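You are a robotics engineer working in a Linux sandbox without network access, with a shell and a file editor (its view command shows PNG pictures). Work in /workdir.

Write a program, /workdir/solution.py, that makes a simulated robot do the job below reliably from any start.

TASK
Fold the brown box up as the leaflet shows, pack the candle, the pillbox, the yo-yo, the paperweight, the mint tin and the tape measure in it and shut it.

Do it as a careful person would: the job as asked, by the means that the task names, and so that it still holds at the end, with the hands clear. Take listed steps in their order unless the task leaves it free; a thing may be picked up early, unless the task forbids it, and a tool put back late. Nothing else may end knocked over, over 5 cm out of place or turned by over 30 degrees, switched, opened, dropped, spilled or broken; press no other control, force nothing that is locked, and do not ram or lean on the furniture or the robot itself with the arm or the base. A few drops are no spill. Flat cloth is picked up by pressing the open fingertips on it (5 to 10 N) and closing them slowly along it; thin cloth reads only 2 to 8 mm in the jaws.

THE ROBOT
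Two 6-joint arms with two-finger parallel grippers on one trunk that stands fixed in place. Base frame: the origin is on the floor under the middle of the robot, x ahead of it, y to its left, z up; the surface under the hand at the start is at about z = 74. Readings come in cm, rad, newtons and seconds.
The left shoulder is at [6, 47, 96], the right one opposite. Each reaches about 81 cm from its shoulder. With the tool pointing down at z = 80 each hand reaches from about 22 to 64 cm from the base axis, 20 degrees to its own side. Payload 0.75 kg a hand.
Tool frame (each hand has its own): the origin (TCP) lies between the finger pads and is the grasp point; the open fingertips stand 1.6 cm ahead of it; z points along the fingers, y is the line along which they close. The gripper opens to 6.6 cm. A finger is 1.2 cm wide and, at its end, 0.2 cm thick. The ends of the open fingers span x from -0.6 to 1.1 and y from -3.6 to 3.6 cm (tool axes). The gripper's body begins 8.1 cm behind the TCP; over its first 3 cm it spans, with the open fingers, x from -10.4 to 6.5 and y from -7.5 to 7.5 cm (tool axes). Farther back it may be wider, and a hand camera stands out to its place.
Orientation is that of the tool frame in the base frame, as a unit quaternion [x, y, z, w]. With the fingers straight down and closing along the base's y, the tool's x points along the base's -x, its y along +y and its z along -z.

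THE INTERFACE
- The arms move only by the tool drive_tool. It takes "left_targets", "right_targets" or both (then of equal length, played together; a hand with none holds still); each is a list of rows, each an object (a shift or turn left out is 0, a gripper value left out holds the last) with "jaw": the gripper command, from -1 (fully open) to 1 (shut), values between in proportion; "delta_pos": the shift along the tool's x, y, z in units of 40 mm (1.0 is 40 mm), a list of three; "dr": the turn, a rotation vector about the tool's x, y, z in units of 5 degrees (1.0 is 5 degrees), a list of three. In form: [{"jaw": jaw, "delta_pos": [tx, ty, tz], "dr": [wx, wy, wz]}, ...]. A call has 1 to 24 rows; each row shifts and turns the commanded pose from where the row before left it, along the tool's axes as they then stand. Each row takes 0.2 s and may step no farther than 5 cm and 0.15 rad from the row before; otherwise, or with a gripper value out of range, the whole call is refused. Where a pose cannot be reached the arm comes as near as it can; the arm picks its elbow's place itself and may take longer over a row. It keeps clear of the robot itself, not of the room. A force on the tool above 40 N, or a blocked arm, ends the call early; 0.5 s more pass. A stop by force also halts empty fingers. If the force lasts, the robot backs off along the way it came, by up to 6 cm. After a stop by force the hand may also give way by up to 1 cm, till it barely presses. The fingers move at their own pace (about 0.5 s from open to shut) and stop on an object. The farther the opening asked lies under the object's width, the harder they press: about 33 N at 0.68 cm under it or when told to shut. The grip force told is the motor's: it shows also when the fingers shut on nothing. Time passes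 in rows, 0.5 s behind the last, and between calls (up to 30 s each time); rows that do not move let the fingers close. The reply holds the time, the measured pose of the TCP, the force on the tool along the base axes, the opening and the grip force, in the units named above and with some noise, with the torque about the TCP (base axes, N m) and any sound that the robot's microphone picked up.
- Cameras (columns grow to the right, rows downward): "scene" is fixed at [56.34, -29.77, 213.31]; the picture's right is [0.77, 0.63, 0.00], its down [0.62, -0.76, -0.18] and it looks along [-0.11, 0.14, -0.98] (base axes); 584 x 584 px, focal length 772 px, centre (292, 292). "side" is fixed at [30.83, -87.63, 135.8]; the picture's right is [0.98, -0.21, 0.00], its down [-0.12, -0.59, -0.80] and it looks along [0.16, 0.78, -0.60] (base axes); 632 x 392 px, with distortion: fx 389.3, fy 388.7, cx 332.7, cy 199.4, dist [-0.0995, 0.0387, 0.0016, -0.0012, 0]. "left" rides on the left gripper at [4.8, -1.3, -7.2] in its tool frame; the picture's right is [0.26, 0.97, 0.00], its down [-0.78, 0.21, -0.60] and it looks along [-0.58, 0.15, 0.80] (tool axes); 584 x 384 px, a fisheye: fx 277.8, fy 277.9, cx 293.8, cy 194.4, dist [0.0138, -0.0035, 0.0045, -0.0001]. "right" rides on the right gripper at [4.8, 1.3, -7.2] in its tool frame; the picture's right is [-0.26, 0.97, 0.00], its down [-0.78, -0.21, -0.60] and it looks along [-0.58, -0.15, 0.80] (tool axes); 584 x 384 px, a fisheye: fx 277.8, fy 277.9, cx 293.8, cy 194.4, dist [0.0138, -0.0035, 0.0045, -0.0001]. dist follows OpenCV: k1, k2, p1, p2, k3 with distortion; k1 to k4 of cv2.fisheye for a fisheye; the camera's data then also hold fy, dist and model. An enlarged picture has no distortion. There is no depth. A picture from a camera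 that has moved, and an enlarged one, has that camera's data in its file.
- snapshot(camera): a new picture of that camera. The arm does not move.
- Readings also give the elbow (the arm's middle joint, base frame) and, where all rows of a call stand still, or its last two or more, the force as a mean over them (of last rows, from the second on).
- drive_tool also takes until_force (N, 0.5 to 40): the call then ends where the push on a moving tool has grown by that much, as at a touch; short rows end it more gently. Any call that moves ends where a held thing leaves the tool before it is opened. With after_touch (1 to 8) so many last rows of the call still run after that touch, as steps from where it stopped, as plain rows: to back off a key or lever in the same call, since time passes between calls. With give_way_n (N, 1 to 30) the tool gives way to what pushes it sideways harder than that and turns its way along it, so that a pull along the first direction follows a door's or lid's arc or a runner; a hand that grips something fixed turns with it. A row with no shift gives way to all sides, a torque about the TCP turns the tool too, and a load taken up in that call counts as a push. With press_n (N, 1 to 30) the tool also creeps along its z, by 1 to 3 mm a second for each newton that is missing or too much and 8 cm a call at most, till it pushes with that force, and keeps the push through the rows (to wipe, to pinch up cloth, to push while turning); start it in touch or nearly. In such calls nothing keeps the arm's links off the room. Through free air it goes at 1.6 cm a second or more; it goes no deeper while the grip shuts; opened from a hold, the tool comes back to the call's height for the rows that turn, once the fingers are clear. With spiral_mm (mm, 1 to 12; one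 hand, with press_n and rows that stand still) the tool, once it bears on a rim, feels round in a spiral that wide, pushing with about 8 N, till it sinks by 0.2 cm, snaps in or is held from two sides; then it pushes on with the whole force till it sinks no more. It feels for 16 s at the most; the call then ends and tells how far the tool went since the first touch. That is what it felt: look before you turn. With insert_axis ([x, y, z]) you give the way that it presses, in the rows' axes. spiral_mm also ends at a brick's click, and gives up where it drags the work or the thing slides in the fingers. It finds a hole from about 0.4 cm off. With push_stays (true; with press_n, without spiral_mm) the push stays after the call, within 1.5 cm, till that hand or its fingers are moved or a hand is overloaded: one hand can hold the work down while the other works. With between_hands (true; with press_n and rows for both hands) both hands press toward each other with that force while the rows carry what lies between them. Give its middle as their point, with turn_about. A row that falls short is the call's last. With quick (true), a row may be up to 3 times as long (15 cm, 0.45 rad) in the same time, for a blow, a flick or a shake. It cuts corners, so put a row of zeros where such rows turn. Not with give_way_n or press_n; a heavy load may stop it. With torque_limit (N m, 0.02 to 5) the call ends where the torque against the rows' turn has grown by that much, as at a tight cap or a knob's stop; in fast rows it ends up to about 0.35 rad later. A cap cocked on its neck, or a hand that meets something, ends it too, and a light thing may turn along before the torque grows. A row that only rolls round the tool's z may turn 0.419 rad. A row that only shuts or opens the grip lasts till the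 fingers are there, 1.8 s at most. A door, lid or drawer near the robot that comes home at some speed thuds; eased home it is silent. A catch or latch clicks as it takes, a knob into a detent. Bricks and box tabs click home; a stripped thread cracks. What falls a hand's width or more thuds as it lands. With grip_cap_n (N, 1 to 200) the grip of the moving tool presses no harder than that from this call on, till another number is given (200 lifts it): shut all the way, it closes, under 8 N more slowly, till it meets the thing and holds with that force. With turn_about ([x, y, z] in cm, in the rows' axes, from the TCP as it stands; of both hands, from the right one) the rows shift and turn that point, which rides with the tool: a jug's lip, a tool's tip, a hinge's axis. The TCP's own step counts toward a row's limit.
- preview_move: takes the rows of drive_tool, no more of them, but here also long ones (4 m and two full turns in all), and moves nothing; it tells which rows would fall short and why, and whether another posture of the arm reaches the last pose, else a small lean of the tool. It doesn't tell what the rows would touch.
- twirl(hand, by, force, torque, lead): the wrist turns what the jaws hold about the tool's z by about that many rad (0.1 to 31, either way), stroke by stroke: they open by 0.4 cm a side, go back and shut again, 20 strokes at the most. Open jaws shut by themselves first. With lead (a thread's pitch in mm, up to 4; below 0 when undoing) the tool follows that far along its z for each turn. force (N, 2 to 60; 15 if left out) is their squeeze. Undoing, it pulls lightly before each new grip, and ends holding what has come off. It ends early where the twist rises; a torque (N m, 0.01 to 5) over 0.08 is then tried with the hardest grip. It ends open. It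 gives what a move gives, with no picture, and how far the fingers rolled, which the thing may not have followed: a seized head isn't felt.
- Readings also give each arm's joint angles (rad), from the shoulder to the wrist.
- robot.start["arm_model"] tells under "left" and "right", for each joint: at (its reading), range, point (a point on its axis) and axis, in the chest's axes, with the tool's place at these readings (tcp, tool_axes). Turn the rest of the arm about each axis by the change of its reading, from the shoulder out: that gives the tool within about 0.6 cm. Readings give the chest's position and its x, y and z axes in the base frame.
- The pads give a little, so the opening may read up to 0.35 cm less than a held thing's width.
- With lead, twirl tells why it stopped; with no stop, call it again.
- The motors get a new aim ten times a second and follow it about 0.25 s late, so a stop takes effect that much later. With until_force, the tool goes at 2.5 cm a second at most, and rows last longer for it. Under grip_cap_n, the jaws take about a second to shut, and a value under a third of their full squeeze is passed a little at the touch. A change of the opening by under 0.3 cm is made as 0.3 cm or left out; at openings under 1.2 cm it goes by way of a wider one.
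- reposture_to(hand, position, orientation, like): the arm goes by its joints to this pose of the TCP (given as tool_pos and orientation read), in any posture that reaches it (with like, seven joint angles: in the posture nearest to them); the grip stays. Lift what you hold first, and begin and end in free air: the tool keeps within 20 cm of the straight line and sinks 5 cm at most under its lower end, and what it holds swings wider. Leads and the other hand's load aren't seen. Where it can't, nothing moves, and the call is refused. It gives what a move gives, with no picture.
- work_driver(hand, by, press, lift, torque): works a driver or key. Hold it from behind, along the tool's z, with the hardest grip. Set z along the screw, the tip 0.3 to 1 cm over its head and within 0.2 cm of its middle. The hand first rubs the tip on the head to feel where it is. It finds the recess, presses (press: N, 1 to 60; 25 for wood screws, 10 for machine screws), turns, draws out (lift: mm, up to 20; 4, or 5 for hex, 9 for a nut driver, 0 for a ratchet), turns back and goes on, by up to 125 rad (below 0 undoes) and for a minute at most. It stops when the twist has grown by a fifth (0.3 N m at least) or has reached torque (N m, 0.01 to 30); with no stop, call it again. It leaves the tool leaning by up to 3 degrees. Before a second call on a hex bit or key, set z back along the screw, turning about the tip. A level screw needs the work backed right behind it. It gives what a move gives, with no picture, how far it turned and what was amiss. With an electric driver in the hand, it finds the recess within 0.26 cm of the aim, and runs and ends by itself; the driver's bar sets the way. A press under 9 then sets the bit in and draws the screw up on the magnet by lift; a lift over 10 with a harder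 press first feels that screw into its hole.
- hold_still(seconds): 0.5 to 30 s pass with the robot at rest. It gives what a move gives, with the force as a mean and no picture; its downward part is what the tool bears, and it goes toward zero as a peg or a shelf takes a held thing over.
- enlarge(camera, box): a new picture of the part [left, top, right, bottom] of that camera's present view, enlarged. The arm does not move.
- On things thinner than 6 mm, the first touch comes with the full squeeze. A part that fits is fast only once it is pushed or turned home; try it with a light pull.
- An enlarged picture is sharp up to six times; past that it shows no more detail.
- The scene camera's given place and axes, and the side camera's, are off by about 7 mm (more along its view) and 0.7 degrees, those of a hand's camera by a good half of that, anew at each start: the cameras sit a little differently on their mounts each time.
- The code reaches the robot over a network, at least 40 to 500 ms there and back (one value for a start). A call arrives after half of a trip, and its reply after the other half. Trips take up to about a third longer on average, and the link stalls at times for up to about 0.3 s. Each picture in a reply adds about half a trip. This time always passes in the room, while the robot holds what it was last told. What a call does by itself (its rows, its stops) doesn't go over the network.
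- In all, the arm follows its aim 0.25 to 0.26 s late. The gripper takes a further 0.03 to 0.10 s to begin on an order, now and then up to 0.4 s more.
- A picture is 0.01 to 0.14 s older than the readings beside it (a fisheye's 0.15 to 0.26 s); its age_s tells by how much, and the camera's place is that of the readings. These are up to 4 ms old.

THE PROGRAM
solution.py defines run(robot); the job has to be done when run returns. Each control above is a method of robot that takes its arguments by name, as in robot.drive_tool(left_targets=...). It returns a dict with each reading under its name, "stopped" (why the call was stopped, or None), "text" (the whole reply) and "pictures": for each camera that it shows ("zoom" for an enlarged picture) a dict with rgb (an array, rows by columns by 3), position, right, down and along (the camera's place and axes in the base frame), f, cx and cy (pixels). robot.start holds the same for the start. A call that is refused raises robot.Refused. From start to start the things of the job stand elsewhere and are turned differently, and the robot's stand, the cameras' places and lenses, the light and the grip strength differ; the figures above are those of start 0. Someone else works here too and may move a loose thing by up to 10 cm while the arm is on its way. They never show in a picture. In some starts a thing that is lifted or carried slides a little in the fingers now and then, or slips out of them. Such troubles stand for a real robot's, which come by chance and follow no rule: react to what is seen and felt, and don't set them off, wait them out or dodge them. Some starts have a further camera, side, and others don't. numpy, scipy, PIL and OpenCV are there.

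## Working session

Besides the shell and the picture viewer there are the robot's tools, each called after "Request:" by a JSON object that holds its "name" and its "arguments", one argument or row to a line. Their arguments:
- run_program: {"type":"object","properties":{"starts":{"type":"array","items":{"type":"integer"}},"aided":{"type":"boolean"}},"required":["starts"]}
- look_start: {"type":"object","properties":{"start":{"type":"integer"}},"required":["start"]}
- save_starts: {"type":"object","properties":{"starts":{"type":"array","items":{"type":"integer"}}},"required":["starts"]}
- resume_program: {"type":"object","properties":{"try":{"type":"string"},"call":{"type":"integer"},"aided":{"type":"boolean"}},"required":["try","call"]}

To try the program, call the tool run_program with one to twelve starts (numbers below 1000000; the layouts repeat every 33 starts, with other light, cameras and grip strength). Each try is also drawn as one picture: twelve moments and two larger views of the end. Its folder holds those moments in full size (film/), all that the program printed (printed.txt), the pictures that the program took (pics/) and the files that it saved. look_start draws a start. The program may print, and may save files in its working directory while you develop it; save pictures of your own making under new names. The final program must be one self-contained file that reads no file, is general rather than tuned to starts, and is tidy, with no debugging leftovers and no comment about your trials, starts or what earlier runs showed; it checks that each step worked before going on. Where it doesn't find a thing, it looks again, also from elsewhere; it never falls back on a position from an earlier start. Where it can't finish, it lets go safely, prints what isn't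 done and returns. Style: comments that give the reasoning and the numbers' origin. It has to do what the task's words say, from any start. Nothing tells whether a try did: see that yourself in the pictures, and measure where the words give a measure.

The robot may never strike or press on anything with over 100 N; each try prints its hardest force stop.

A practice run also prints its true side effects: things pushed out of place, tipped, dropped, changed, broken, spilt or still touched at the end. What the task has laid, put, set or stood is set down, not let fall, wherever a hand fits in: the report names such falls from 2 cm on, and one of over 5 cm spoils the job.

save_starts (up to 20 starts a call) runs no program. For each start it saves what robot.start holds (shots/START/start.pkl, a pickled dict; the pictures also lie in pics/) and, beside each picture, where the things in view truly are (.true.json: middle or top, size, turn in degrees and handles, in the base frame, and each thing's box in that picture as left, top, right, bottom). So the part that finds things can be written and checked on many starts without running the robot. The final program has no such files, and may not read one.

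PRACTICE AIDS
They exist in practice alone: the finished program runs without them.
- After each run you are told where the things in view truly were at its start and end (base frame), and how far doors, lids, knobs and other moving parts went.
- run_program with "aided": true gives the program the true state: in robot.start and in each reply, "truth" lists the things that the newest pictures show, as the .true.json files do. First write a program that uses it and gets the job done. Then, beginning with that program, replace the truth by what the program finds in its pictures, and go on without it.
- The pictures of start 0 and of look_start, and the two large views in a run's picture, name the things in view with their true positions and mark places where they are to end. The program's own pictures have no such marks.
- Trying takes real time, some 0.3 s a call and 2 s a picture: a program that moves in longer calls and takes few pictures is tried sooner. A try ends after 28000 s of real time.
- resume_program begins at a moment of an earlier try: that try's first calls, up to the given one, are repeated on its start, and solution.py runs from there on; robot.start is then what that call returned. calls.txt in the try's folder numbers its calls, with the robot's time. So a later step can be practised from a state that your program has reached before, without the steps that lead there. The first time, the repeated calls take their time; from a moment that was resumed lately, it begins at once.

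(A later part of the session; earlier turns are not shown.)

View /workdir/w/m.png

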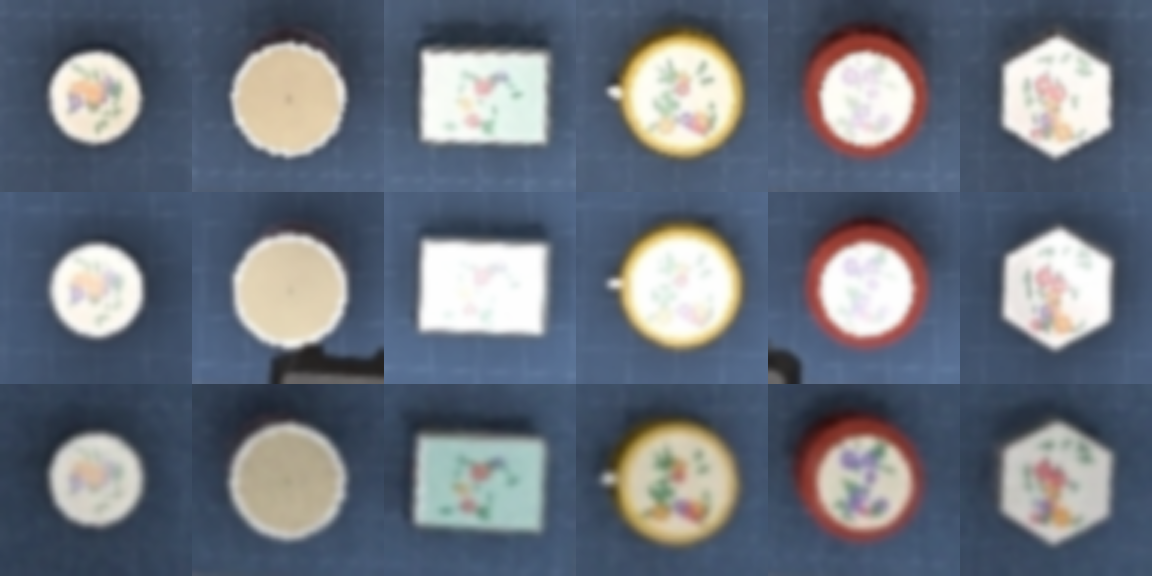

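```bash
cd /workdir; wc -l s/*.py; cat s/a_geo.py s/b_arms.py
```

```text
  212 s/a_geo.py
  234 s/b_arms.py
  180 s/c_box.py
  118 s/d_cam.py
  201 s/e_fit.py
  179 s/f_room.py
  614 s/g_steps.py
  107 s/h_pack.py
  212 s/i_job.py
 2057 total
"""Fold a roll-end mailer box from its flat blank, pack six things in it and shut it.

Lengths are in cm, forces in N, angles in degrees unless they are joint angles or named as radians.

The job follows the leaflet: side walls, ears, front wall, inner wall into its slots, lid wings and tuck,
back wall; then the things go in and the lid is shut. Every step runs in a loop of look, check, act, so a
step that did not take, or a thing that was moved, is simply met again from what the pictures show.

Two facts shape all the folding. The creases are stiffer than the blank is heavy, so a flap only folds
while something holds the card beside its crease. And a crease springs back to about 0.55 of the angle it
was bent to, less 5 degrees, so a flap that has to stand upright is first bent nearly double.
"""
import copy
import re
from typing import NamedTuple, Optional

import cv2
import numpy as np
from scipy.optimize import least_squares
from scipy.spatial.transform import Rotation

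# ------------------------------------------------------------------------------------------------ geometry

X, Y, UP = np.eye(3)
TABLE = 74.0    # height of the table top in the base frame
TIP = 1.75      # from the TCP to where the fingertips bear on a surface
WIDE = 6.6      # the gripper's full opening


def vec(*values):
    return np.array(values, float)


def unit(v):
    return v / np.linalg.norm(v, axis=-1, keepdims=True)


def sin(degrees):
    return np.sin(np.radians(degrees))


def cos(degrees):
    return np.cos(np.radians(degrees))


def spin(rotation_vector):
    return Rotation.from_rotvec(rotation_vector).as_matrix()


def rotation_vector(matrix):
    return Rotation.from_matrix(matrix).as_rotvec()


def turn(axis, degrees):
    """Rotation matrix, or a stack of them for an array of angles."""
    return spin(np.multiply.outer(np.radians(degrees), axis))


class Pose(NamedTuple):
    """Place and axes of the tool, with the opening to ask for there (None keeps the last)."""
    p: np.ndarray
    R: np.ndarray
    opening: Optional[float] = None

    def shifted(self, by):
        return self._replace(p=self.p + by)

    def turned(self, rotation, about):
        return self._replace(p=about + rotation @ (self.p - about), R=rotation @ self.R)

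    def pitched(self, degrees, about):
        """Leant about the closing line, which leaves the pads' planes as they are."""
        return self.turned(turn(self.R[:, 1], degrees), about)

    def opened(self, opening):
        return self._replace(opening=opening)

    @property
    def tips(self):
        """The point midway between the fingertips."""
        return self.p + self.R[:, 2] * TIP


def hand_at(tips, along, across, opening=None):
    """The pose whose fingers point `along`, close along `across` and end either side of `tips`."""
    return Pose(tips - along * TIP, np.c_[np.cross(across, along), across, along], opening)


def straddle(tip, out, roll, width, sign, opening=None):
    """One fingertip on `tip`, the other `width` away in the direction `out` raised by `roll`.

    `sign` picks between the two hand orientations that do this."""
    across = out * cos(roll) + UP * sin(roll)
    return hand_at(tip + across * width / 2, out * sin(roll) - UP * cos(roll), sign * across, opening)


def straddle_outer(tip, out, roll, width, sign, opening=None):
    """As `straddle`, but `tip` is the place of the outer fingertip."""
    return straddle(tip - (out * cos(roll) + UP * sin(roll)) * width, out, roll, width, sign, opening)


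# ----------------------------------------------------------------------------------------------- arm model
# Link lengths and joint ranges are those of robot.start["arm_model"]; the arms mirror each other.

SIDE = {"right": 1, "left": -1}
UPPER_ARM, FOREARM, HAND = vec(6, 0, 30), 30.0, 19.97
JOINT_RANGE = np.array([[-3.05, 3.05], [-1.81, 1.22], [0.04, 3.1], [-3.05, 3.05], [-1.83, 2.19],
                        [-3.05, 3.05]])
# Radians that each joint yields per N m; the drives are soft enough to press by aiming past a surface.
SOFTNESS = vec(6, 2.5, 2.5, 10, 14, 40) / 1000
# Radians that each joint hangs below its aim when the upper arm, the forearm or the hand stands out level.
DROOP = np.array([[0, 0, 0], [12.7, 12.3, 1.75], [0, 4.8, 0.7], [0, 0, 4.6], [0, 0, 4.6], [0, 0, 0]]) / 1000
# Radians by which friction leaves each joint short of its aim; the shoulder's share grows with its load.
DEAD_BAND, DEAD_BAND_PER_SAG = vec(2.2, 3, 6.5, 1.9, 3.4, 2.6) / 1000, vec(0, 0.54, 0, 0, 0, 0)
# Points on the hand's outline in tool axes: fingers, finger rail, hand camera and the larger camera housing.
HAND_OUTLINE = np.array([(x, s * y, z) for s in (1, -1) for x, y, z in (
    (0.3, 3.5, 1.6), (0, 4.8, -1.4), (0, 5.4, -2.8), (0, 6, -4.4), (2.5, 7.5, -7.3), (-2.5, 7.5, -7.3),
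    (6.2, 2, -6.6), (-10.7, 2.5, -9))])


def shoulder(hand):
    return vec(6, -47 * SIDE[hand], 96)


def linkage(hand, q):
    """Tool place and axes at these joint angles, with a point on each joint's axis and its direction."""
    mirror = SIDE[hand]
    p, R, points, axes = shoulder(hand), np.eye(3), [], []
    links = (0 * UP, UPPER_ARM, FOREARM * UP, 0 * UP, 0 * UP, HAND * UP)
    for angle, axis, link in zip(q, (mirror * UP, Y, Y, mirror * UP, Y, mirror * UP), links):
        points.append(p)
        axes.append(R @ axis)
        R = R @ spin(axis * angle)
        p = p + R @ link
    return p, R, np.array(points), np.array(axes)


def forward(hand, q):
    return Pose(*linkage(hand, q)[:2])


def inverse(hand, p, R):
    """Elbow-up joint angles for one pose or for arrays of poses; NaN where the arm is too short."""
    wrist = p - R[..., 2] * HAND - shoulder(hand)
    out = np.hypot(wrist[..., 0], wrist[..., 1])
    upper, kink = np.linalg.norm(UPPER_ARM), np.arctan2(UPPER_ARM[0], UPPER_ARM[2])
    with np.errstate(invalid="ignore"):
        elbow = np.arccos((out ** 2 + wrist[..., 2] ** 2 - upper ** 2 - FOREARM ** 2) / (2 * upper * FOREARM))
    heading = np.arctan2(wrist[..., 1], wrist[..., 0])
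    lift = np.arctan2(out, wrist[..., 2]) - np.arctan2(FOREARM * np.sin(elbow), upper + FOREARM * np.cos(elbow))
    ch, sh, cp, sp = np.cos(heading), np.sin(heading), np.cos(lift + elbow), np.sin(lift + elbow)
    forearm = np.stack([np.stack([ch * cp, sh * cp, -sp], -1), np.stack([-sh, ch, 0 * ch], -1),
                        np.stack([ch * sp, sh * sp, cp], -1)], -2)
    M, mirror = forearm @ R, SIDE[hand]
    return np.stack([mirror * heading, lift - kink, elbow + kink, mirror * np.arctan2(M[..., 1, 2], M[..., 0, 2]),
                     np.arccos(np.clip(M[..., 2, 2], -1, 1)),
                     mirror * np.arctan2(M[..., 2, 1], -M[..., 2, 0])], -1)


def body_of(hand, q, opening=WIDE):
    """Balls, as rows of centre and radius, that cover the arm and its hand."""
    p, R, points, _ = linkage(hand, q)
    links = [(*(a + (b - a) * k), 6.0) for a, b in ((points[1], points[2]), (points[2], points[4]))
             for k in np.linspace(0, 1, 7)]
    fingers = [(0.3, s * (opening / 2 + 0.27 * k), TIP - k, 0.9 + 0.3 * k) for s in (1, -1)
               for k in (0, 1, 2.2, 3.6, 5.2)]
    balls = np.array(fingers + [(0, 5, -9, 4), (0, -5, -9, 4), (0, 0, -13, 7), (-7.5, 0, -12, 5), (5, 0, -8, 2.5)])
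    return np.r_[links, np.c_[p + balls[:, :3] @ R.T, balls[:, 3]]]


def hidden_by(balls, eye, points):
    """Which of the points the balls hide from the eye."""
    centres, radii = balls[:, :3] - eye, balls[:, 3]
    squares = (centres ** 2).sum(1)
    along = unit(points - eye) @ centres.T
    return ((along > 0) & (squares - along ** 2 < radii ** 2) & (squares > (radii + 2) ** 2)).any(-1)


def outline_of(p, R):
    return p[..., None, :] + HAND_OUTLINE @ np.swapaxes(R, -1, -2)


def ease(hand, p, R):
    """How much room, roughly in cm, the arm has to spare at these poses; below 0 it cannot work there.

    It keeps off the stretched elbow, the straight wrist, the joints' ends (the shoulder needs some travel
    left to press with) and the robot's own platform, which the robot refuses to come nearer than x = 18."""
    q = inverse(hand, p, R)
    stretch = 60.0 - np.linalg.norm(p - R[..., 2] * HAND - shoulder(hand), axis=-1)
    body = outline_of(p, R)
    platform = (body[..., 0] - np.where(body[..., 2] < 86, 18.5, 15.5)).min(-1)
    joints = np.minimum.reduce([(1.16 - q[..., 1]) * 25, (q[..., 4] - 0.27) * 12, (2.1 - q[..., 4]) * 12,
                                (2.9 - abs(q[..., 3])) * 12, (2.95 - abs(q[..., 5])) * 12])
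    return np.fmin(np.minimum(stretch, platform), joints)


def reaches(hand, poses, spare=0.0):
    return ease(hand, np.array([k.p for k in poses]), np.array([k.R for k in poses])).min() >= spare


def eased(hand, pose, about=None, spare=0.0):
    """The pose leant toward the shoulder, about the fingertips, just as far as it takes to reach it."""
    axis = unit(np.cross(pose.p - shoulder(hand), UP))
    leant = [pose.turned(turn(axis, k), pose.tips if about is None else about) for k in range(45)]
    room = ease(hand, np.array([k.p for k in leant]), np.array([k.R for k in leant]))
    return leant[np.argmax(np.minimum(room, spare))]


def sag_of(hand, q):
    """How far the arm's own weight turns each joint from its aim."""
    _, R, points, axes = linkage(hand, q)
    return np.cross(axes, DROOP @ unit(np.array([points[2] - points[1], points[4] - points[2], R[:, 2]]))) @ -UP


# -------------------------------------------------------------------------------------------------- motion

class Snag(Exception):
    """A move ended early; the step backs off, looks and tries again."""


class Unfinished(Exception):
    """A step cannot be done."""


class Rig:
    """The robot, its newest readings and its two arms."""

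    def __init__(self, robot):
        self.robot, self.reply, self.clicks = robot, robot.start, 0
        self.right, self.left = Arm(self, "right"), Arm(self, "left")
        self.arms = (self.right, self.left)

    def call(self, control, **arguments):
        self.reply = {**self.reply, **getattr(self.robot, control)(**arguments)}      # pictures come without readings
        for line in re.findall(r"heard:.*", self.reply["text"]):
            self.clicks += line.count("click")
        return self.reply

    def picture(self, camera, part=None):
        if part is None:
            picture = self.call("snapshot", camera=camera)["pictures"][camera]
        else:
            picture = self.call("enlarge", camera=camera, box=[int(k) for k in part])["pictures"]["zoom"]
        return Camera(picture, self.bodies())

    def bodies(self):
        return np.concatenate([arm.body() for arm in self.arms])


class Arm:
    """Moves a hand to true poses: it allows for the joints' zero errors, their friction and the wanted push."""

    def __init__(self, rig, hand):
        self.rig, self.hand = rig, hand
        self.zero = np.zeros(6)         # true joint angles less their readings
        self.mount = np.zeros(6)        # error of the hand camera's given place and axes
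        self.way = np.zeros(6)          # side of its dead band that each joint stands on, -1 to 1
        self.trim = np.zeros(3)         # shift of the aim that the last goal turned out to need
        self.push = np.zeros(3)         # force to exert, base axes
        self.opening, self.cap, self.cap_sent = WIDE, 200, 200
        self.sent = self.command()      # the commanded pose, from which rows count
        self.goal, self.aimed = self.pose(), self.joints()
        self.in_step = True             # whether `sent` is known to be what the robot holds

    def read(self, name):
        return self.rig.reply[f"{self.hand}_{name}"]

    def reading(self):
        return Pose(vec(*self.read("tool_pos")), Rotation.from_quat(self.read("orientation")).as_matrix())

    def joints(self):
        return vec(*self.read("joint angles"))[[0, 1, 3, 4, 5, 6]]      # the third reading is no real joint

    def pose(self):
        """The true pose; the tool reading adds the digits that the rounded joint readings lack."""
        q = self.joints()
        return forward(self.hand, q + self.zero).shifted(self.reading().p - forward(self.hand, q).p)

    def command(self):
        """The commanded pose, as the readings betray it: the hand hangs below it, 0.13 cm less for each newton."""
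        here = self.reading()
        q = inverse(self.hand, here.p, here.R)
        return forward(self.hand, q - sag_of(self.hand, q)).shifted(-0.13 * self.read("ft_force")[2] * UP)

    def body(self):
        return body_of(self.hand, self.joints() + self.zero, self.read("width"))

    def solve(self, pose):
        q = inverse(self.hand, pose.p, pose.R)
        if np.isnan(q).any():
            raise Snag(f"a pose is out of the {self.hand} arm's reach")
        return q

    def aim(self, pose):
        """The pose to command so that the hand comes to `pose` and pushes as asked."""
        q = self.solve(pose.shifted(self.trim))
        self.way = np.clip(self.way + (q - self.aimed) / 0.0012, -1, 1)
        p, _, points, axes = linkage(self.hand, q)
        give = SOFTNESS * (np.cross(axes, p - points) @ self.push) / 100
        # While pressing, the shoulder's dead band must stay taken up toward the push, or the push is lost.
        self.way[1] = np.clip(self.way[1] + give[1] / 0.003, -1, 1)
        sag = sag_of(self.hand, q)
        friction = (DEAD_BAND + DEAD_BAND_PER_SAG * abs(sag)) * self.way
        self.goal, self.aimed = pose.opened(None), q
        return forward(self.hand, q - self.zero - sag + friction + give)

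    def rows_to(self, pose, quick):
        aim = self.aim(pose)
        if pose.opening is not None:
            self.opening = pose.opening
        shift, twist = aim.p - self.sent.p, rotation_vector(self.sent.R.T @ aim.R)
        count = int(max(np.linalg.norm(shift) / 4.8, np.linalg.norm(twist) / 0.148) / (3 if quick else 1)) + 1
        rows = [{"jaw": float(np.clip(1 - 2 * self.opening / WIDE, -1, 1)),
                 "delta_pos": list((self.sent.R @ spin(twist * k / count)).T @ shift / count / 4),
                 "dr": list(np.degrees(twist) / count / 5)} for k in range(count)]
        self.sent = aim
        return rows

    def follow(self, poses, quick=False, carrying=False):
        """Pass through the poses, about one to a row."""
        poses = list(poses)
        for pose in poses:
            self.solve(pose.shifted(self.trim))
        while poses:
            rows, owners = [], []
            while poses and len(rows) < 20:
                more = self.rows_to(poses[0], quick)
                rows += more
                owners += [poses.pop(0)] * len(more)
            for first in range(0, len(rows), 24):
                row = self.send(rows[first:first + 24], quick, carrying)
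                if row is not None:
                    poses = owners[first + row:] + poses
                    self.aimed = self.joints() + self.zero
                    break

    def send(self, rows, quick, carrying):
        """Run the rows. Returns the row to go on from if a harmless stop broke them off."""
        options = {"quick": True} if quick else {}
        if self.cap != self.cap_sent:
            options["grip_cap_n"] = self.cap_sent = self.cap
        reply = self.rig.call("drive_tool", **{f"{self.hand}_targets": rows}, **options)
        if not reply["stopped"]:
            if "out of reach" in reply["text"]:
                self.in_step = False
                raise Snag(f"the {self.hand} hand fell short")
            return None
        # Any stop sets the command of both hands to where they stand, and so ends their pushes.
        for arm in self.rig.arms:
            arm.sent = arm.command()
        if "left the tool" in reply["stopped"] and not carrying:
            # A flap that slides out of a pinch is part of folding it.
            for arm in self.rig.arms:
                if arm is not self and arm.push.any():
                    arm.stay()
            return int(re.search(r"row (\d+)", reply["stopped"])[1]) - 1
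        for arm in self.rig.arms:
            arm.stand()
        raise Snag(re.split(r"[;(]", reply["stopped"].split(": ", 1)[-1])[0].strip())

    def stand(self):
        """Take the present pose as the goal."""
        self.goal, self.aimed = self.pose(), self.joints() + self.zero
        self.push, self.trim = np.zeros(3), np.zeros(3)

    def straight(self, *stops, step=3.0, start=None):
        """Poses on straight lines through the stops."""
        poses, last = [], start or self.goal
        for stop in stops:
            shift, twist = stop.p - last.p, rotation_vector(last.R.T @ stop.R)
            count = int(max(np.linalg.norm(shift) / step, np.linalg.norm(twist) / min(0.11, step / 20))) + 1
            poses += [Pose(last.p + shift * k, last.R @ spin(twist * k), stop.opening)
                      for k in np.arange(1, count + 1) / count]
            last = stop
        return poses

    def line(self, *stops, step=3.0, carrying=False):
        self.follow(self.straight(*stops, step=step), carrying=carrying)

    def travel(self, pose, height=9.0, carrying=False):
        """Go up till the fingertips are `height` over the table, across by the joints, and down to `pose`."""
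        def lifted(k):
            return eased(self.hand, k.shifted(UP * max(0.0, TABLE + height - k.tips[2])), spare=-0.25)

        start, end = lifted(self.goal), lifted(pose)
        self.trim = self.trim / 2
        a, b = self.solve(start), self.solve(end)
        pace = 0.6 if carrying else 1.0
        count = int(max(abs(b - a)[:3].sum() / 0.1, abs(b - a)[3:].max() / 0.3) / pace) + 1
        across = [forward(self.hand, a + (b - a) * k / count).opened(pose.opening) for k in range(1, count + 1)]
        # Quick rows cut corners unless a still row stands in each; the last lets the arm come to rest.
        rise = self.straight(start) + [start] if np.linalg.norm(start.p - self.goal.p) > 0.3 else []
        drop = [end] + self.straight(pose, start=end) if np.linalg.norm(end.p - pose.p) > 0.3 else []
        self.follow(rise + across + drop + [pose], quick=True, carrying=carrying)

    def stay(self, rows=1):
        self.follow([self.goal] * rows)

    def settle(self, within=0.1, tries=3):
        """Close the gap that friction leaves between goal and pose."""
        for _ in range(tries):
            gap = self.goal.p - self.pose().p
            if np.linalg.norm(gap) <= within:
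                return
            self.trim = np.clip(self.trim + 0.8 * gap, -0.7, 0.7)       # a larger gap is a contact, not friction
            self.stay()

    def bear(self, reading):
        """Press down till the force reads so much; about 10 N of that is the shoulder's friction."""
        self.push = -UP * max(reading - 14, 4)
        self.stay(2)
        for _ in range(4):
            if self.pose().p[2] < self.goal.p[2] - 0.9:
                raise Snag("the fingertips found nothing to press on")
            missing = reading - self.read("ft_force")[2]
            if missing < 2.5:
                return
            self.push = self.push - UP * min(missing, 13) * 0.9
            self.stay(2)

    def unload(self):
        """End the push before the hand moves on, or it would drag the card along."""
        if self.push.any():
            self.push = np.zeros(3)
            self.stay(2)

    def grip(self, opening, cap=200):
        self.opening, self.cap = opening, cap
        self.stay(2)
        return self.read("width")

    def back_off(self):
        """Let go and draw the fingers out along their own length, from wherever a move ended."""
        self.stand()
        here = self.pose()
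        if here.tips[2] < TABLE + 14:
            self.grip(min(self.read("width") + 1.5, WIDE))
            out = here.shifted(-3 * here.R[:, 2])
            self.line(eased(self.hand, out), eased(self.hand, out.shifted(7 * UP)))
        if not self.in_step:
            # A row that fell short leaves the command unknown; a move by the joints sets it to the reading.
            here = self.reading()
            self.rig.call("reposture_to", hand=self.hand, position=list(here.p + UP),
                          orientation=list(Rotation.from_matrix(here.R).as_quat()), like=self.read("joint angles"))
            self.sent, self.in_step = self.command(), True
            self.stand()
```

```bash
cd /workdir; cat s/c_box.py s/d_cam.py
```

```text
# ----------------------------------------------------------------------------------------------- box model
# Box frame: origin under the middle of the floor, Y toward the front wall, X toward the "far" side (the box
# is worked with its front to the robot's left). Outlines are measured on the flat blank.

CARD = 0.3                          # thickness; every hinge lies in the middle of it
HALF_WIDTH, HALF_DEPTH = 10.15, 8.65
WALL, ROLL_TOP, INNER_WALL, BACK_WALL, LID = 4.51, 0.67, 4.29, 4.57, 16.28     # hinge to hinge or edge
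RIM = 4.8                           # height of the rolled front wall
ENDS = {"far": 1, "near": -1}


class Panel(NamedTuple):
    parent: Optional[str]
    hinge: np.ndarray       # middle of the crease, on the flat blank
    out: np.ndarray         # direction from the crease to the free edge, on the flat blank
    outline: list           # counter-clockwise


def mirrored(points):
    return [(-x, y) for x, y in points[::-1]]


def blank_panels():
    def panel(parent, x, y, out, outline):
        return Panel(parent, vec(x, y, CARD / 2), out, outline)

    def across(parent, y, out, half):
        return panel(parent, 0, y, out, half + mirrored(half))

    panels = {
        "floor": across(None, 0, Y, [(10.15, -8.65), (10.15, 8.65)]),
        "front wall": across("floor", 8.65, Y, [(10.2, 8.65), (10.33, 9.25), (10.33, 13.16)]),
        "wall top": across("front wall", 13.16, Y, [(9.92, 13.16), (9.92, 13.83)]),
        "inner wall": across("wall top", 13.83, Y, [(9.92, 13.83), (9.62, 18.12), (7.37, 18.12), (7.18, 18.43),
                                                    (4.08, 18.43), (3.88, 18.12)]),
        "back wall": across("floor", -8.65, -Y, [(10.19, -13.22), (10.19, -8.65)]),
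        "lid": across("back wall", -13.22, -Y, [(9.66, -29.5), (9.66, -13.22)]),
        "tuck": across("lid", -29.5, -Y, [(8.08, -33.24), (9.28, -29.5)]),
    }
    for end, s in ENDS.items():
        flip = list if s > 0 else mirrored
        side = f"{end} side"
        panels[side] = panel("floor", 10.15 * s, 0, s * X, flip([(10.15, -8.3), (14.7, -8.3), (14.7, 8.3),
                                                                 (10.15, 8.3)]))
        panels[f"{end} front ear"] = panel(side, 12.5 * s, 8.3, Y, flip([
            (10.52, 8.3), (14.51, 8.3), (14.51, 12.2), (13.52, 14.17), (10.52, 14.17)]))
        panels[f"{end} back ear"] = panel(side, 12.5 * s, -8.3, -Y, flip([
            (10.52, -8.3), (10.52, -13.63), (13.52, -13.63), (14.51, -11.62), (14.51, -8.3)]))
        panels[f"{end} wing"] = panel("lid", 9.66 * s, -22.5, s * X, flip([
            (9.66, -13.8), (9.66, -28.95), (13.45, -27.45), (13.45, -17.93), (12.47, -16.05), (11.52, -14.78),
            (10.61, -14.08)]))
    return panels


PANELS = blank_panels()
NAMES = list(PANELS)
HINGES = NAMES[1:]
CELL, CORNER = 0.04, vec(-16, -35)      # grain and origin of the blank's raster


def blank_raster():
    """Which panel each point of the flat blank belongs to; -1 beside it."""
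    raster = np.full((1400, 800), -1, np.int16)
    for k, panel in enumerate(PANELS.values()):
        corners = ((np.array(panel.outline) - CORNER) / CELL - 0.5) * 16
        cv2.fillPoly(raster, [np.round(corners).astype(np.int32)], k, shift=4)
    return raster


RASTER = blank_raster()


def panel_under(xy):
    cells = np.clip((xy - CORNER) / CELL, 0, [799, 1399]).astype(int)
    return RASTER[cells[..., 1], cells[..., 0]]


def edge_samples(spacing=0.45):
    """Points along all cut edges and creases: panel, place, outward normal and the crease's hinge or 0."""
    samples = []
    for k, panel in enumerate(PANELS.values()):
        corners = np.array(panel.outline, float)
        for a, b in zip(corners, np.roll(corners, -1, 0)):
            length = np.linalg.norm(b - a)
            count, normal = int((length - 0.3) / spacing), vec(b[1] - a[1], a[0] - b[0]) / length
            for share in (np.arange(count) + 0.5) / max(count, 1):
                place = a + (b - a) * (0.15 + share * (length - 0.3)) / length
                beyond = panel_under(place + 0.08 * normal)
                if beyond < 0 or NAMES[beyond] == panel.parent or PANELS[NAMES[beyond]].parent == NAMES[k]:
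                    samples.append((k, (*place, CARD / 2), (*normal, 0), max(k, beyond) * (beyond >= 0)))
    return [np.array(column) for column in zip(*samples)]


EDGE_PANEL, EDGE_PLACE, EDGE_NORMAL, EDGE_HINGE = edge_samples()
# The rolled front wall holds itself, its ears and the sides square.
ROLLED = {"front wall": 90, "wall top": 85, "inner wall": 95, "far side": 90, "near side": 90,
          "far front ear": 90, "near front ear": 90}


class Box:
    """Where the box stands and how far each crease is folded."""

    def __init__(self, origin, yaw, angles=None):
        self.origin, self.yaw = vec(*origin), float(yaw)
        self.angles = dict(angles or dict.fromkeys(HINGES, 0.0))

    def moved(self, origin, yaw):
        return Box(origin, yaw, self.angles)

    def put(self, pose):
        return self.moved(pose.p, np.degrees(np.arctan2(pose.R[1, 0], pose.R[0, 0])))

    def folded(self, angles):
        return Box(self.origin, self.yaw, {**self.angles, **angles})

    @property
    def R(self):
        return turn(UP, self.yaw)

    def point(self, local):
        return self.origin + local @ self.R.T

    def local(self, point):
        return (point - self.origin) @ self.R

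    def world(self, pose):
        return Pose(self.point(pose.p), self.R @ pose.R, pose.opening)

    def frames(self):
        """For each panel the rotation and shift that take the flat blank's points to the base frame."""
        frames = {"floor": (self.R, self.origin)}
        for name in HINGES:
            panel = PANELS[name]
            R, t = frames[panel.parent]
            fold = turn(np.cross(panel.out, UP), self.angles[name])
            frames[name] = (R @ fold, t + R @ (panel.hinge - fold @ panel.hinge))
        return [np.array(column) for column in zip(*(frames[name] for name in NAMES))]

    def edges(self):
        R, t = self.frames()
        return np.einsum("nij,nj->ni", R[EDGE_PANEL], EDGE_PLACE) + t[EDGE_PANEL]

    def lines(self):
        """Every edge sample on the inner and then on the outer face, and the edge's direction there."""
        R = self.frames()[0][EDGE_PANEL]
        middle, out, face = self.edges(), np.einsum("nij,nj->ni", R, EDGE_NORMAL), R[..., 2]
        # The inner faces of a folded crease meet short of the hinge.
        short = np.tan(np.radians(np.clip(self.edge_angles(), 0, 120) / 2))
        inner = middle + (face - out * short[:, None]) * CARD / 2
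        return np.r_[inner, middle - face * CARD / 2], np.tile(np.cross(out, face), (2, 1))

    def edge_angles(self):
        return vec(0, *(self.angles[name] for name in HINGES))[EDGE_HINGE]

    @property
    def rolled(self):
        return all(self.angles[name] == angle for name, angle in ROLLED.items())

    def loose_hinges(self):
        """The creases that are bent and free to swing."""
        return [name for name in HINGES if self.angles[name] > 4 and not (self.rolled and name in ROLLED)]

    def cast(self, eye, rays):
        """How far each ray goes till it meets card, and the panel that it meets (-1: none)."""
        depth, met = np.full(rays.shape[:-1], np.inf), np.full(rays.shape[:-1], -1)
        for k, (R, t) in enumerate(zip(*self.frames())):
            start, along = (eye - t) @ R, rays @ R
            for face in (0.0, CARD / 2, CARD):
                reach = (face - start[2]) / (along[..., 2] + 1e-12)
                hit = (reach > 0) & (reach < depth) & (panel_under(start[:2] + reach[..., None] * along[..., :2]) == k)
                depth[hit], met[hit] = reach[hit], k
        return depth, met

    def front_profile(self):
        """Joints of the front wall's strip as (y, z) from its hinge, and the direction of each piece."""
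        slopes = np.cumsum([self.angles[name] for name in ("front wall", "wall top", "inner wall")])
        pieces = np.c_[cos(slopes), sin(slopes)] * vec(WALL, ROLL_TOP, INNER_WALL)[:, None]
        return np.cumsum(pieces, 0), slopes


# ------------------------------------------------------------------------------------------------- cameras

class Camera:
    """A picture with the lens and the pose of the camera that took it."""

    def __init__(self, picture, bodies):
        self.image, self.bodies = np.asarray(picture["rgb"], np.float32), bodies
        smooth = blur(self.image, 0.8)
        self.features = np.dstack([warmth(smooth), lightness(smooth)])
        self.p = vec(*picture["position"])
        u, _, v = np.linalg.svd(np.c_[picture["right"], picture["down"], picture["along"]])
        self.R = u @ v
        self.focal = vec(picture["f"], picture.get("fy", picture["f"]))
        self.centre = vec(picture["cx"], picture["cy"]) - 0.5       # pixel centres lie at whole numbers
        self.fisheye = picture.get("model") == "fisheye"
        self.dist = vec(*picture.get("dist", [0] * 5))
        self.size = vec(*self.image.shape[1::-1])

    def placed(self, p, R):
        other = copy.copy(self)
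        other.p, other.R = p, R
        return other

    def misses(self, points):
        """Which points lie outside the picture or behind the robot."""
        return ~self.shows(self.project(points)) | hidden_by(self.bodies, self.p, points)

    def widening(self, angle):
        return 1 + np.polyval(self.dist[3::-1], angle ** 2) * angle ** 2

    def project(self, points):
        v = (points - self.p) @ self.R
        if self.fisheye:
            off_axis = np.hypot(v[..., :1], v[..., 1:2]) + 1e-9
            angle = np.arctan2(off_axis, v[..., 2:])
            return v[..., :2] / off_axis * angle * self.widening(angle) * self.focal + self.centre
        return v[..., :2] / np.maximum(v[..., 2:], 1e-3) * self.focal + self.centre

    def rays(self, pixels):
        v = (pixels - self.centre) / self.focal
        if not self.fisheye:
            return unit(np.concatenate([v, np.ones_like(v[..., :1])], -1)) @ self.R.T
        angle = radius = np.linalg.norm(v, axis=-1, keepdims=True) + 1e-9
        for _ in range(4):
            angle = radius / self.widening(angle)
        return np.concatenate([v / radius * np.sin(angle), np.cos(angle)], -1) @ self.R.T

    def shows(self, pixels, border=3):
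        return ((pixels > border) & (pixels < self.size - 1 - border)).all(-1)

    def frame_round(self, points, spare=12):
        """The square part of the picture that holds these points."""
        pixels = self.project(points)
        low, high = pixels.min(0) - spare, pixels.max(0) + spare
        half = min(max((high - low).max(), self.size[0] / 6), self.size.min()) / 2
        middle = np.clip((low + high) / 2, half, self.size - half)
        return np.r_[middle - half, middle + half]


def sample(image, pixels, outside=0.0):
    """Bilinear samples at an array of pixel places of two or more dimensions."""
    return cv2.remap(image, pixels[..., 0].astype(np.float32), pixels[..., 1].astype(np.float32),
                     cv2.INTER_LINEAR, borderMode=cv2.BORDER_CONSTANT, borderValue=(outside,) * 3)


def blur(image, sigma):
    return cv2.GaussianBlur(image, (0, 0), sigma)


def disc(radius):
    return cv2.getStructuringElement(cv2.MORPH_ELLIPSE, (2 * radius + 1,) * 2)


def morph(mask, operation, radius):
    return cv2.morphologyEx(mask.astype(np.uint8), operation, disc(radius)) > 0


def warmth(image):
    """Red against blue, free of brightness: about 0.6 on card, 0 on the table and the robot, below on blue."""
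    return np.log((image[..., 0] + 8) / (image[..., 2] + 8))


def lightness(image):
    return np.log(image.mean(-1) + 8)


class Grid:
    """A level raster in the base frame; its rows run along y and its columns along x."""

    def __init__(self, low, high, cell):
        self.low, self.cell = vec(*low), cell
        self.xy = np.stack(np.meshgrid(*(np.arange(a, b, cell) for a, b in zip(low, high))), -1)

    def points(self, z):
        return np.concatenate([self.xy, np.full_like(self.xy[..., :1], z)], -1)

    def cells(self, points):
        return (points[..., :2] - self.low) / self.cell

    def look_up(self, values, points):
        cells = np.clip(np.round(self.cells(points)), 0, vec(*self.xy.shape[1::-1]) - 1).astype(int)
        return values[cells[..., 1], cells[..., 0]]

    def view(self, camera, z):
        """The picture as seen from straight above, true for whatever lies at height z."""
        points = self.points(z)
        pixels = camera.project(points)
        pixels_per_cell = self.cell * camera.focal[0] / np.linalg.norm(points.mean((0, 1)) - camera.p)
        return sample(blur(camera.image, max(0.4 * pixels_per_cell, 0.5)), pixels)

    def distance_to(self, mask):
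        """Signed distance in cm, negative inside the mask."""
        def outside(k):
            return cv2.distanceTransform((~k).astype(np.uint8), cv2.DIST_L2, 5)

        return np.clip((outside(mask) - outside(~mask)) * self.cell, -50, 50)
```

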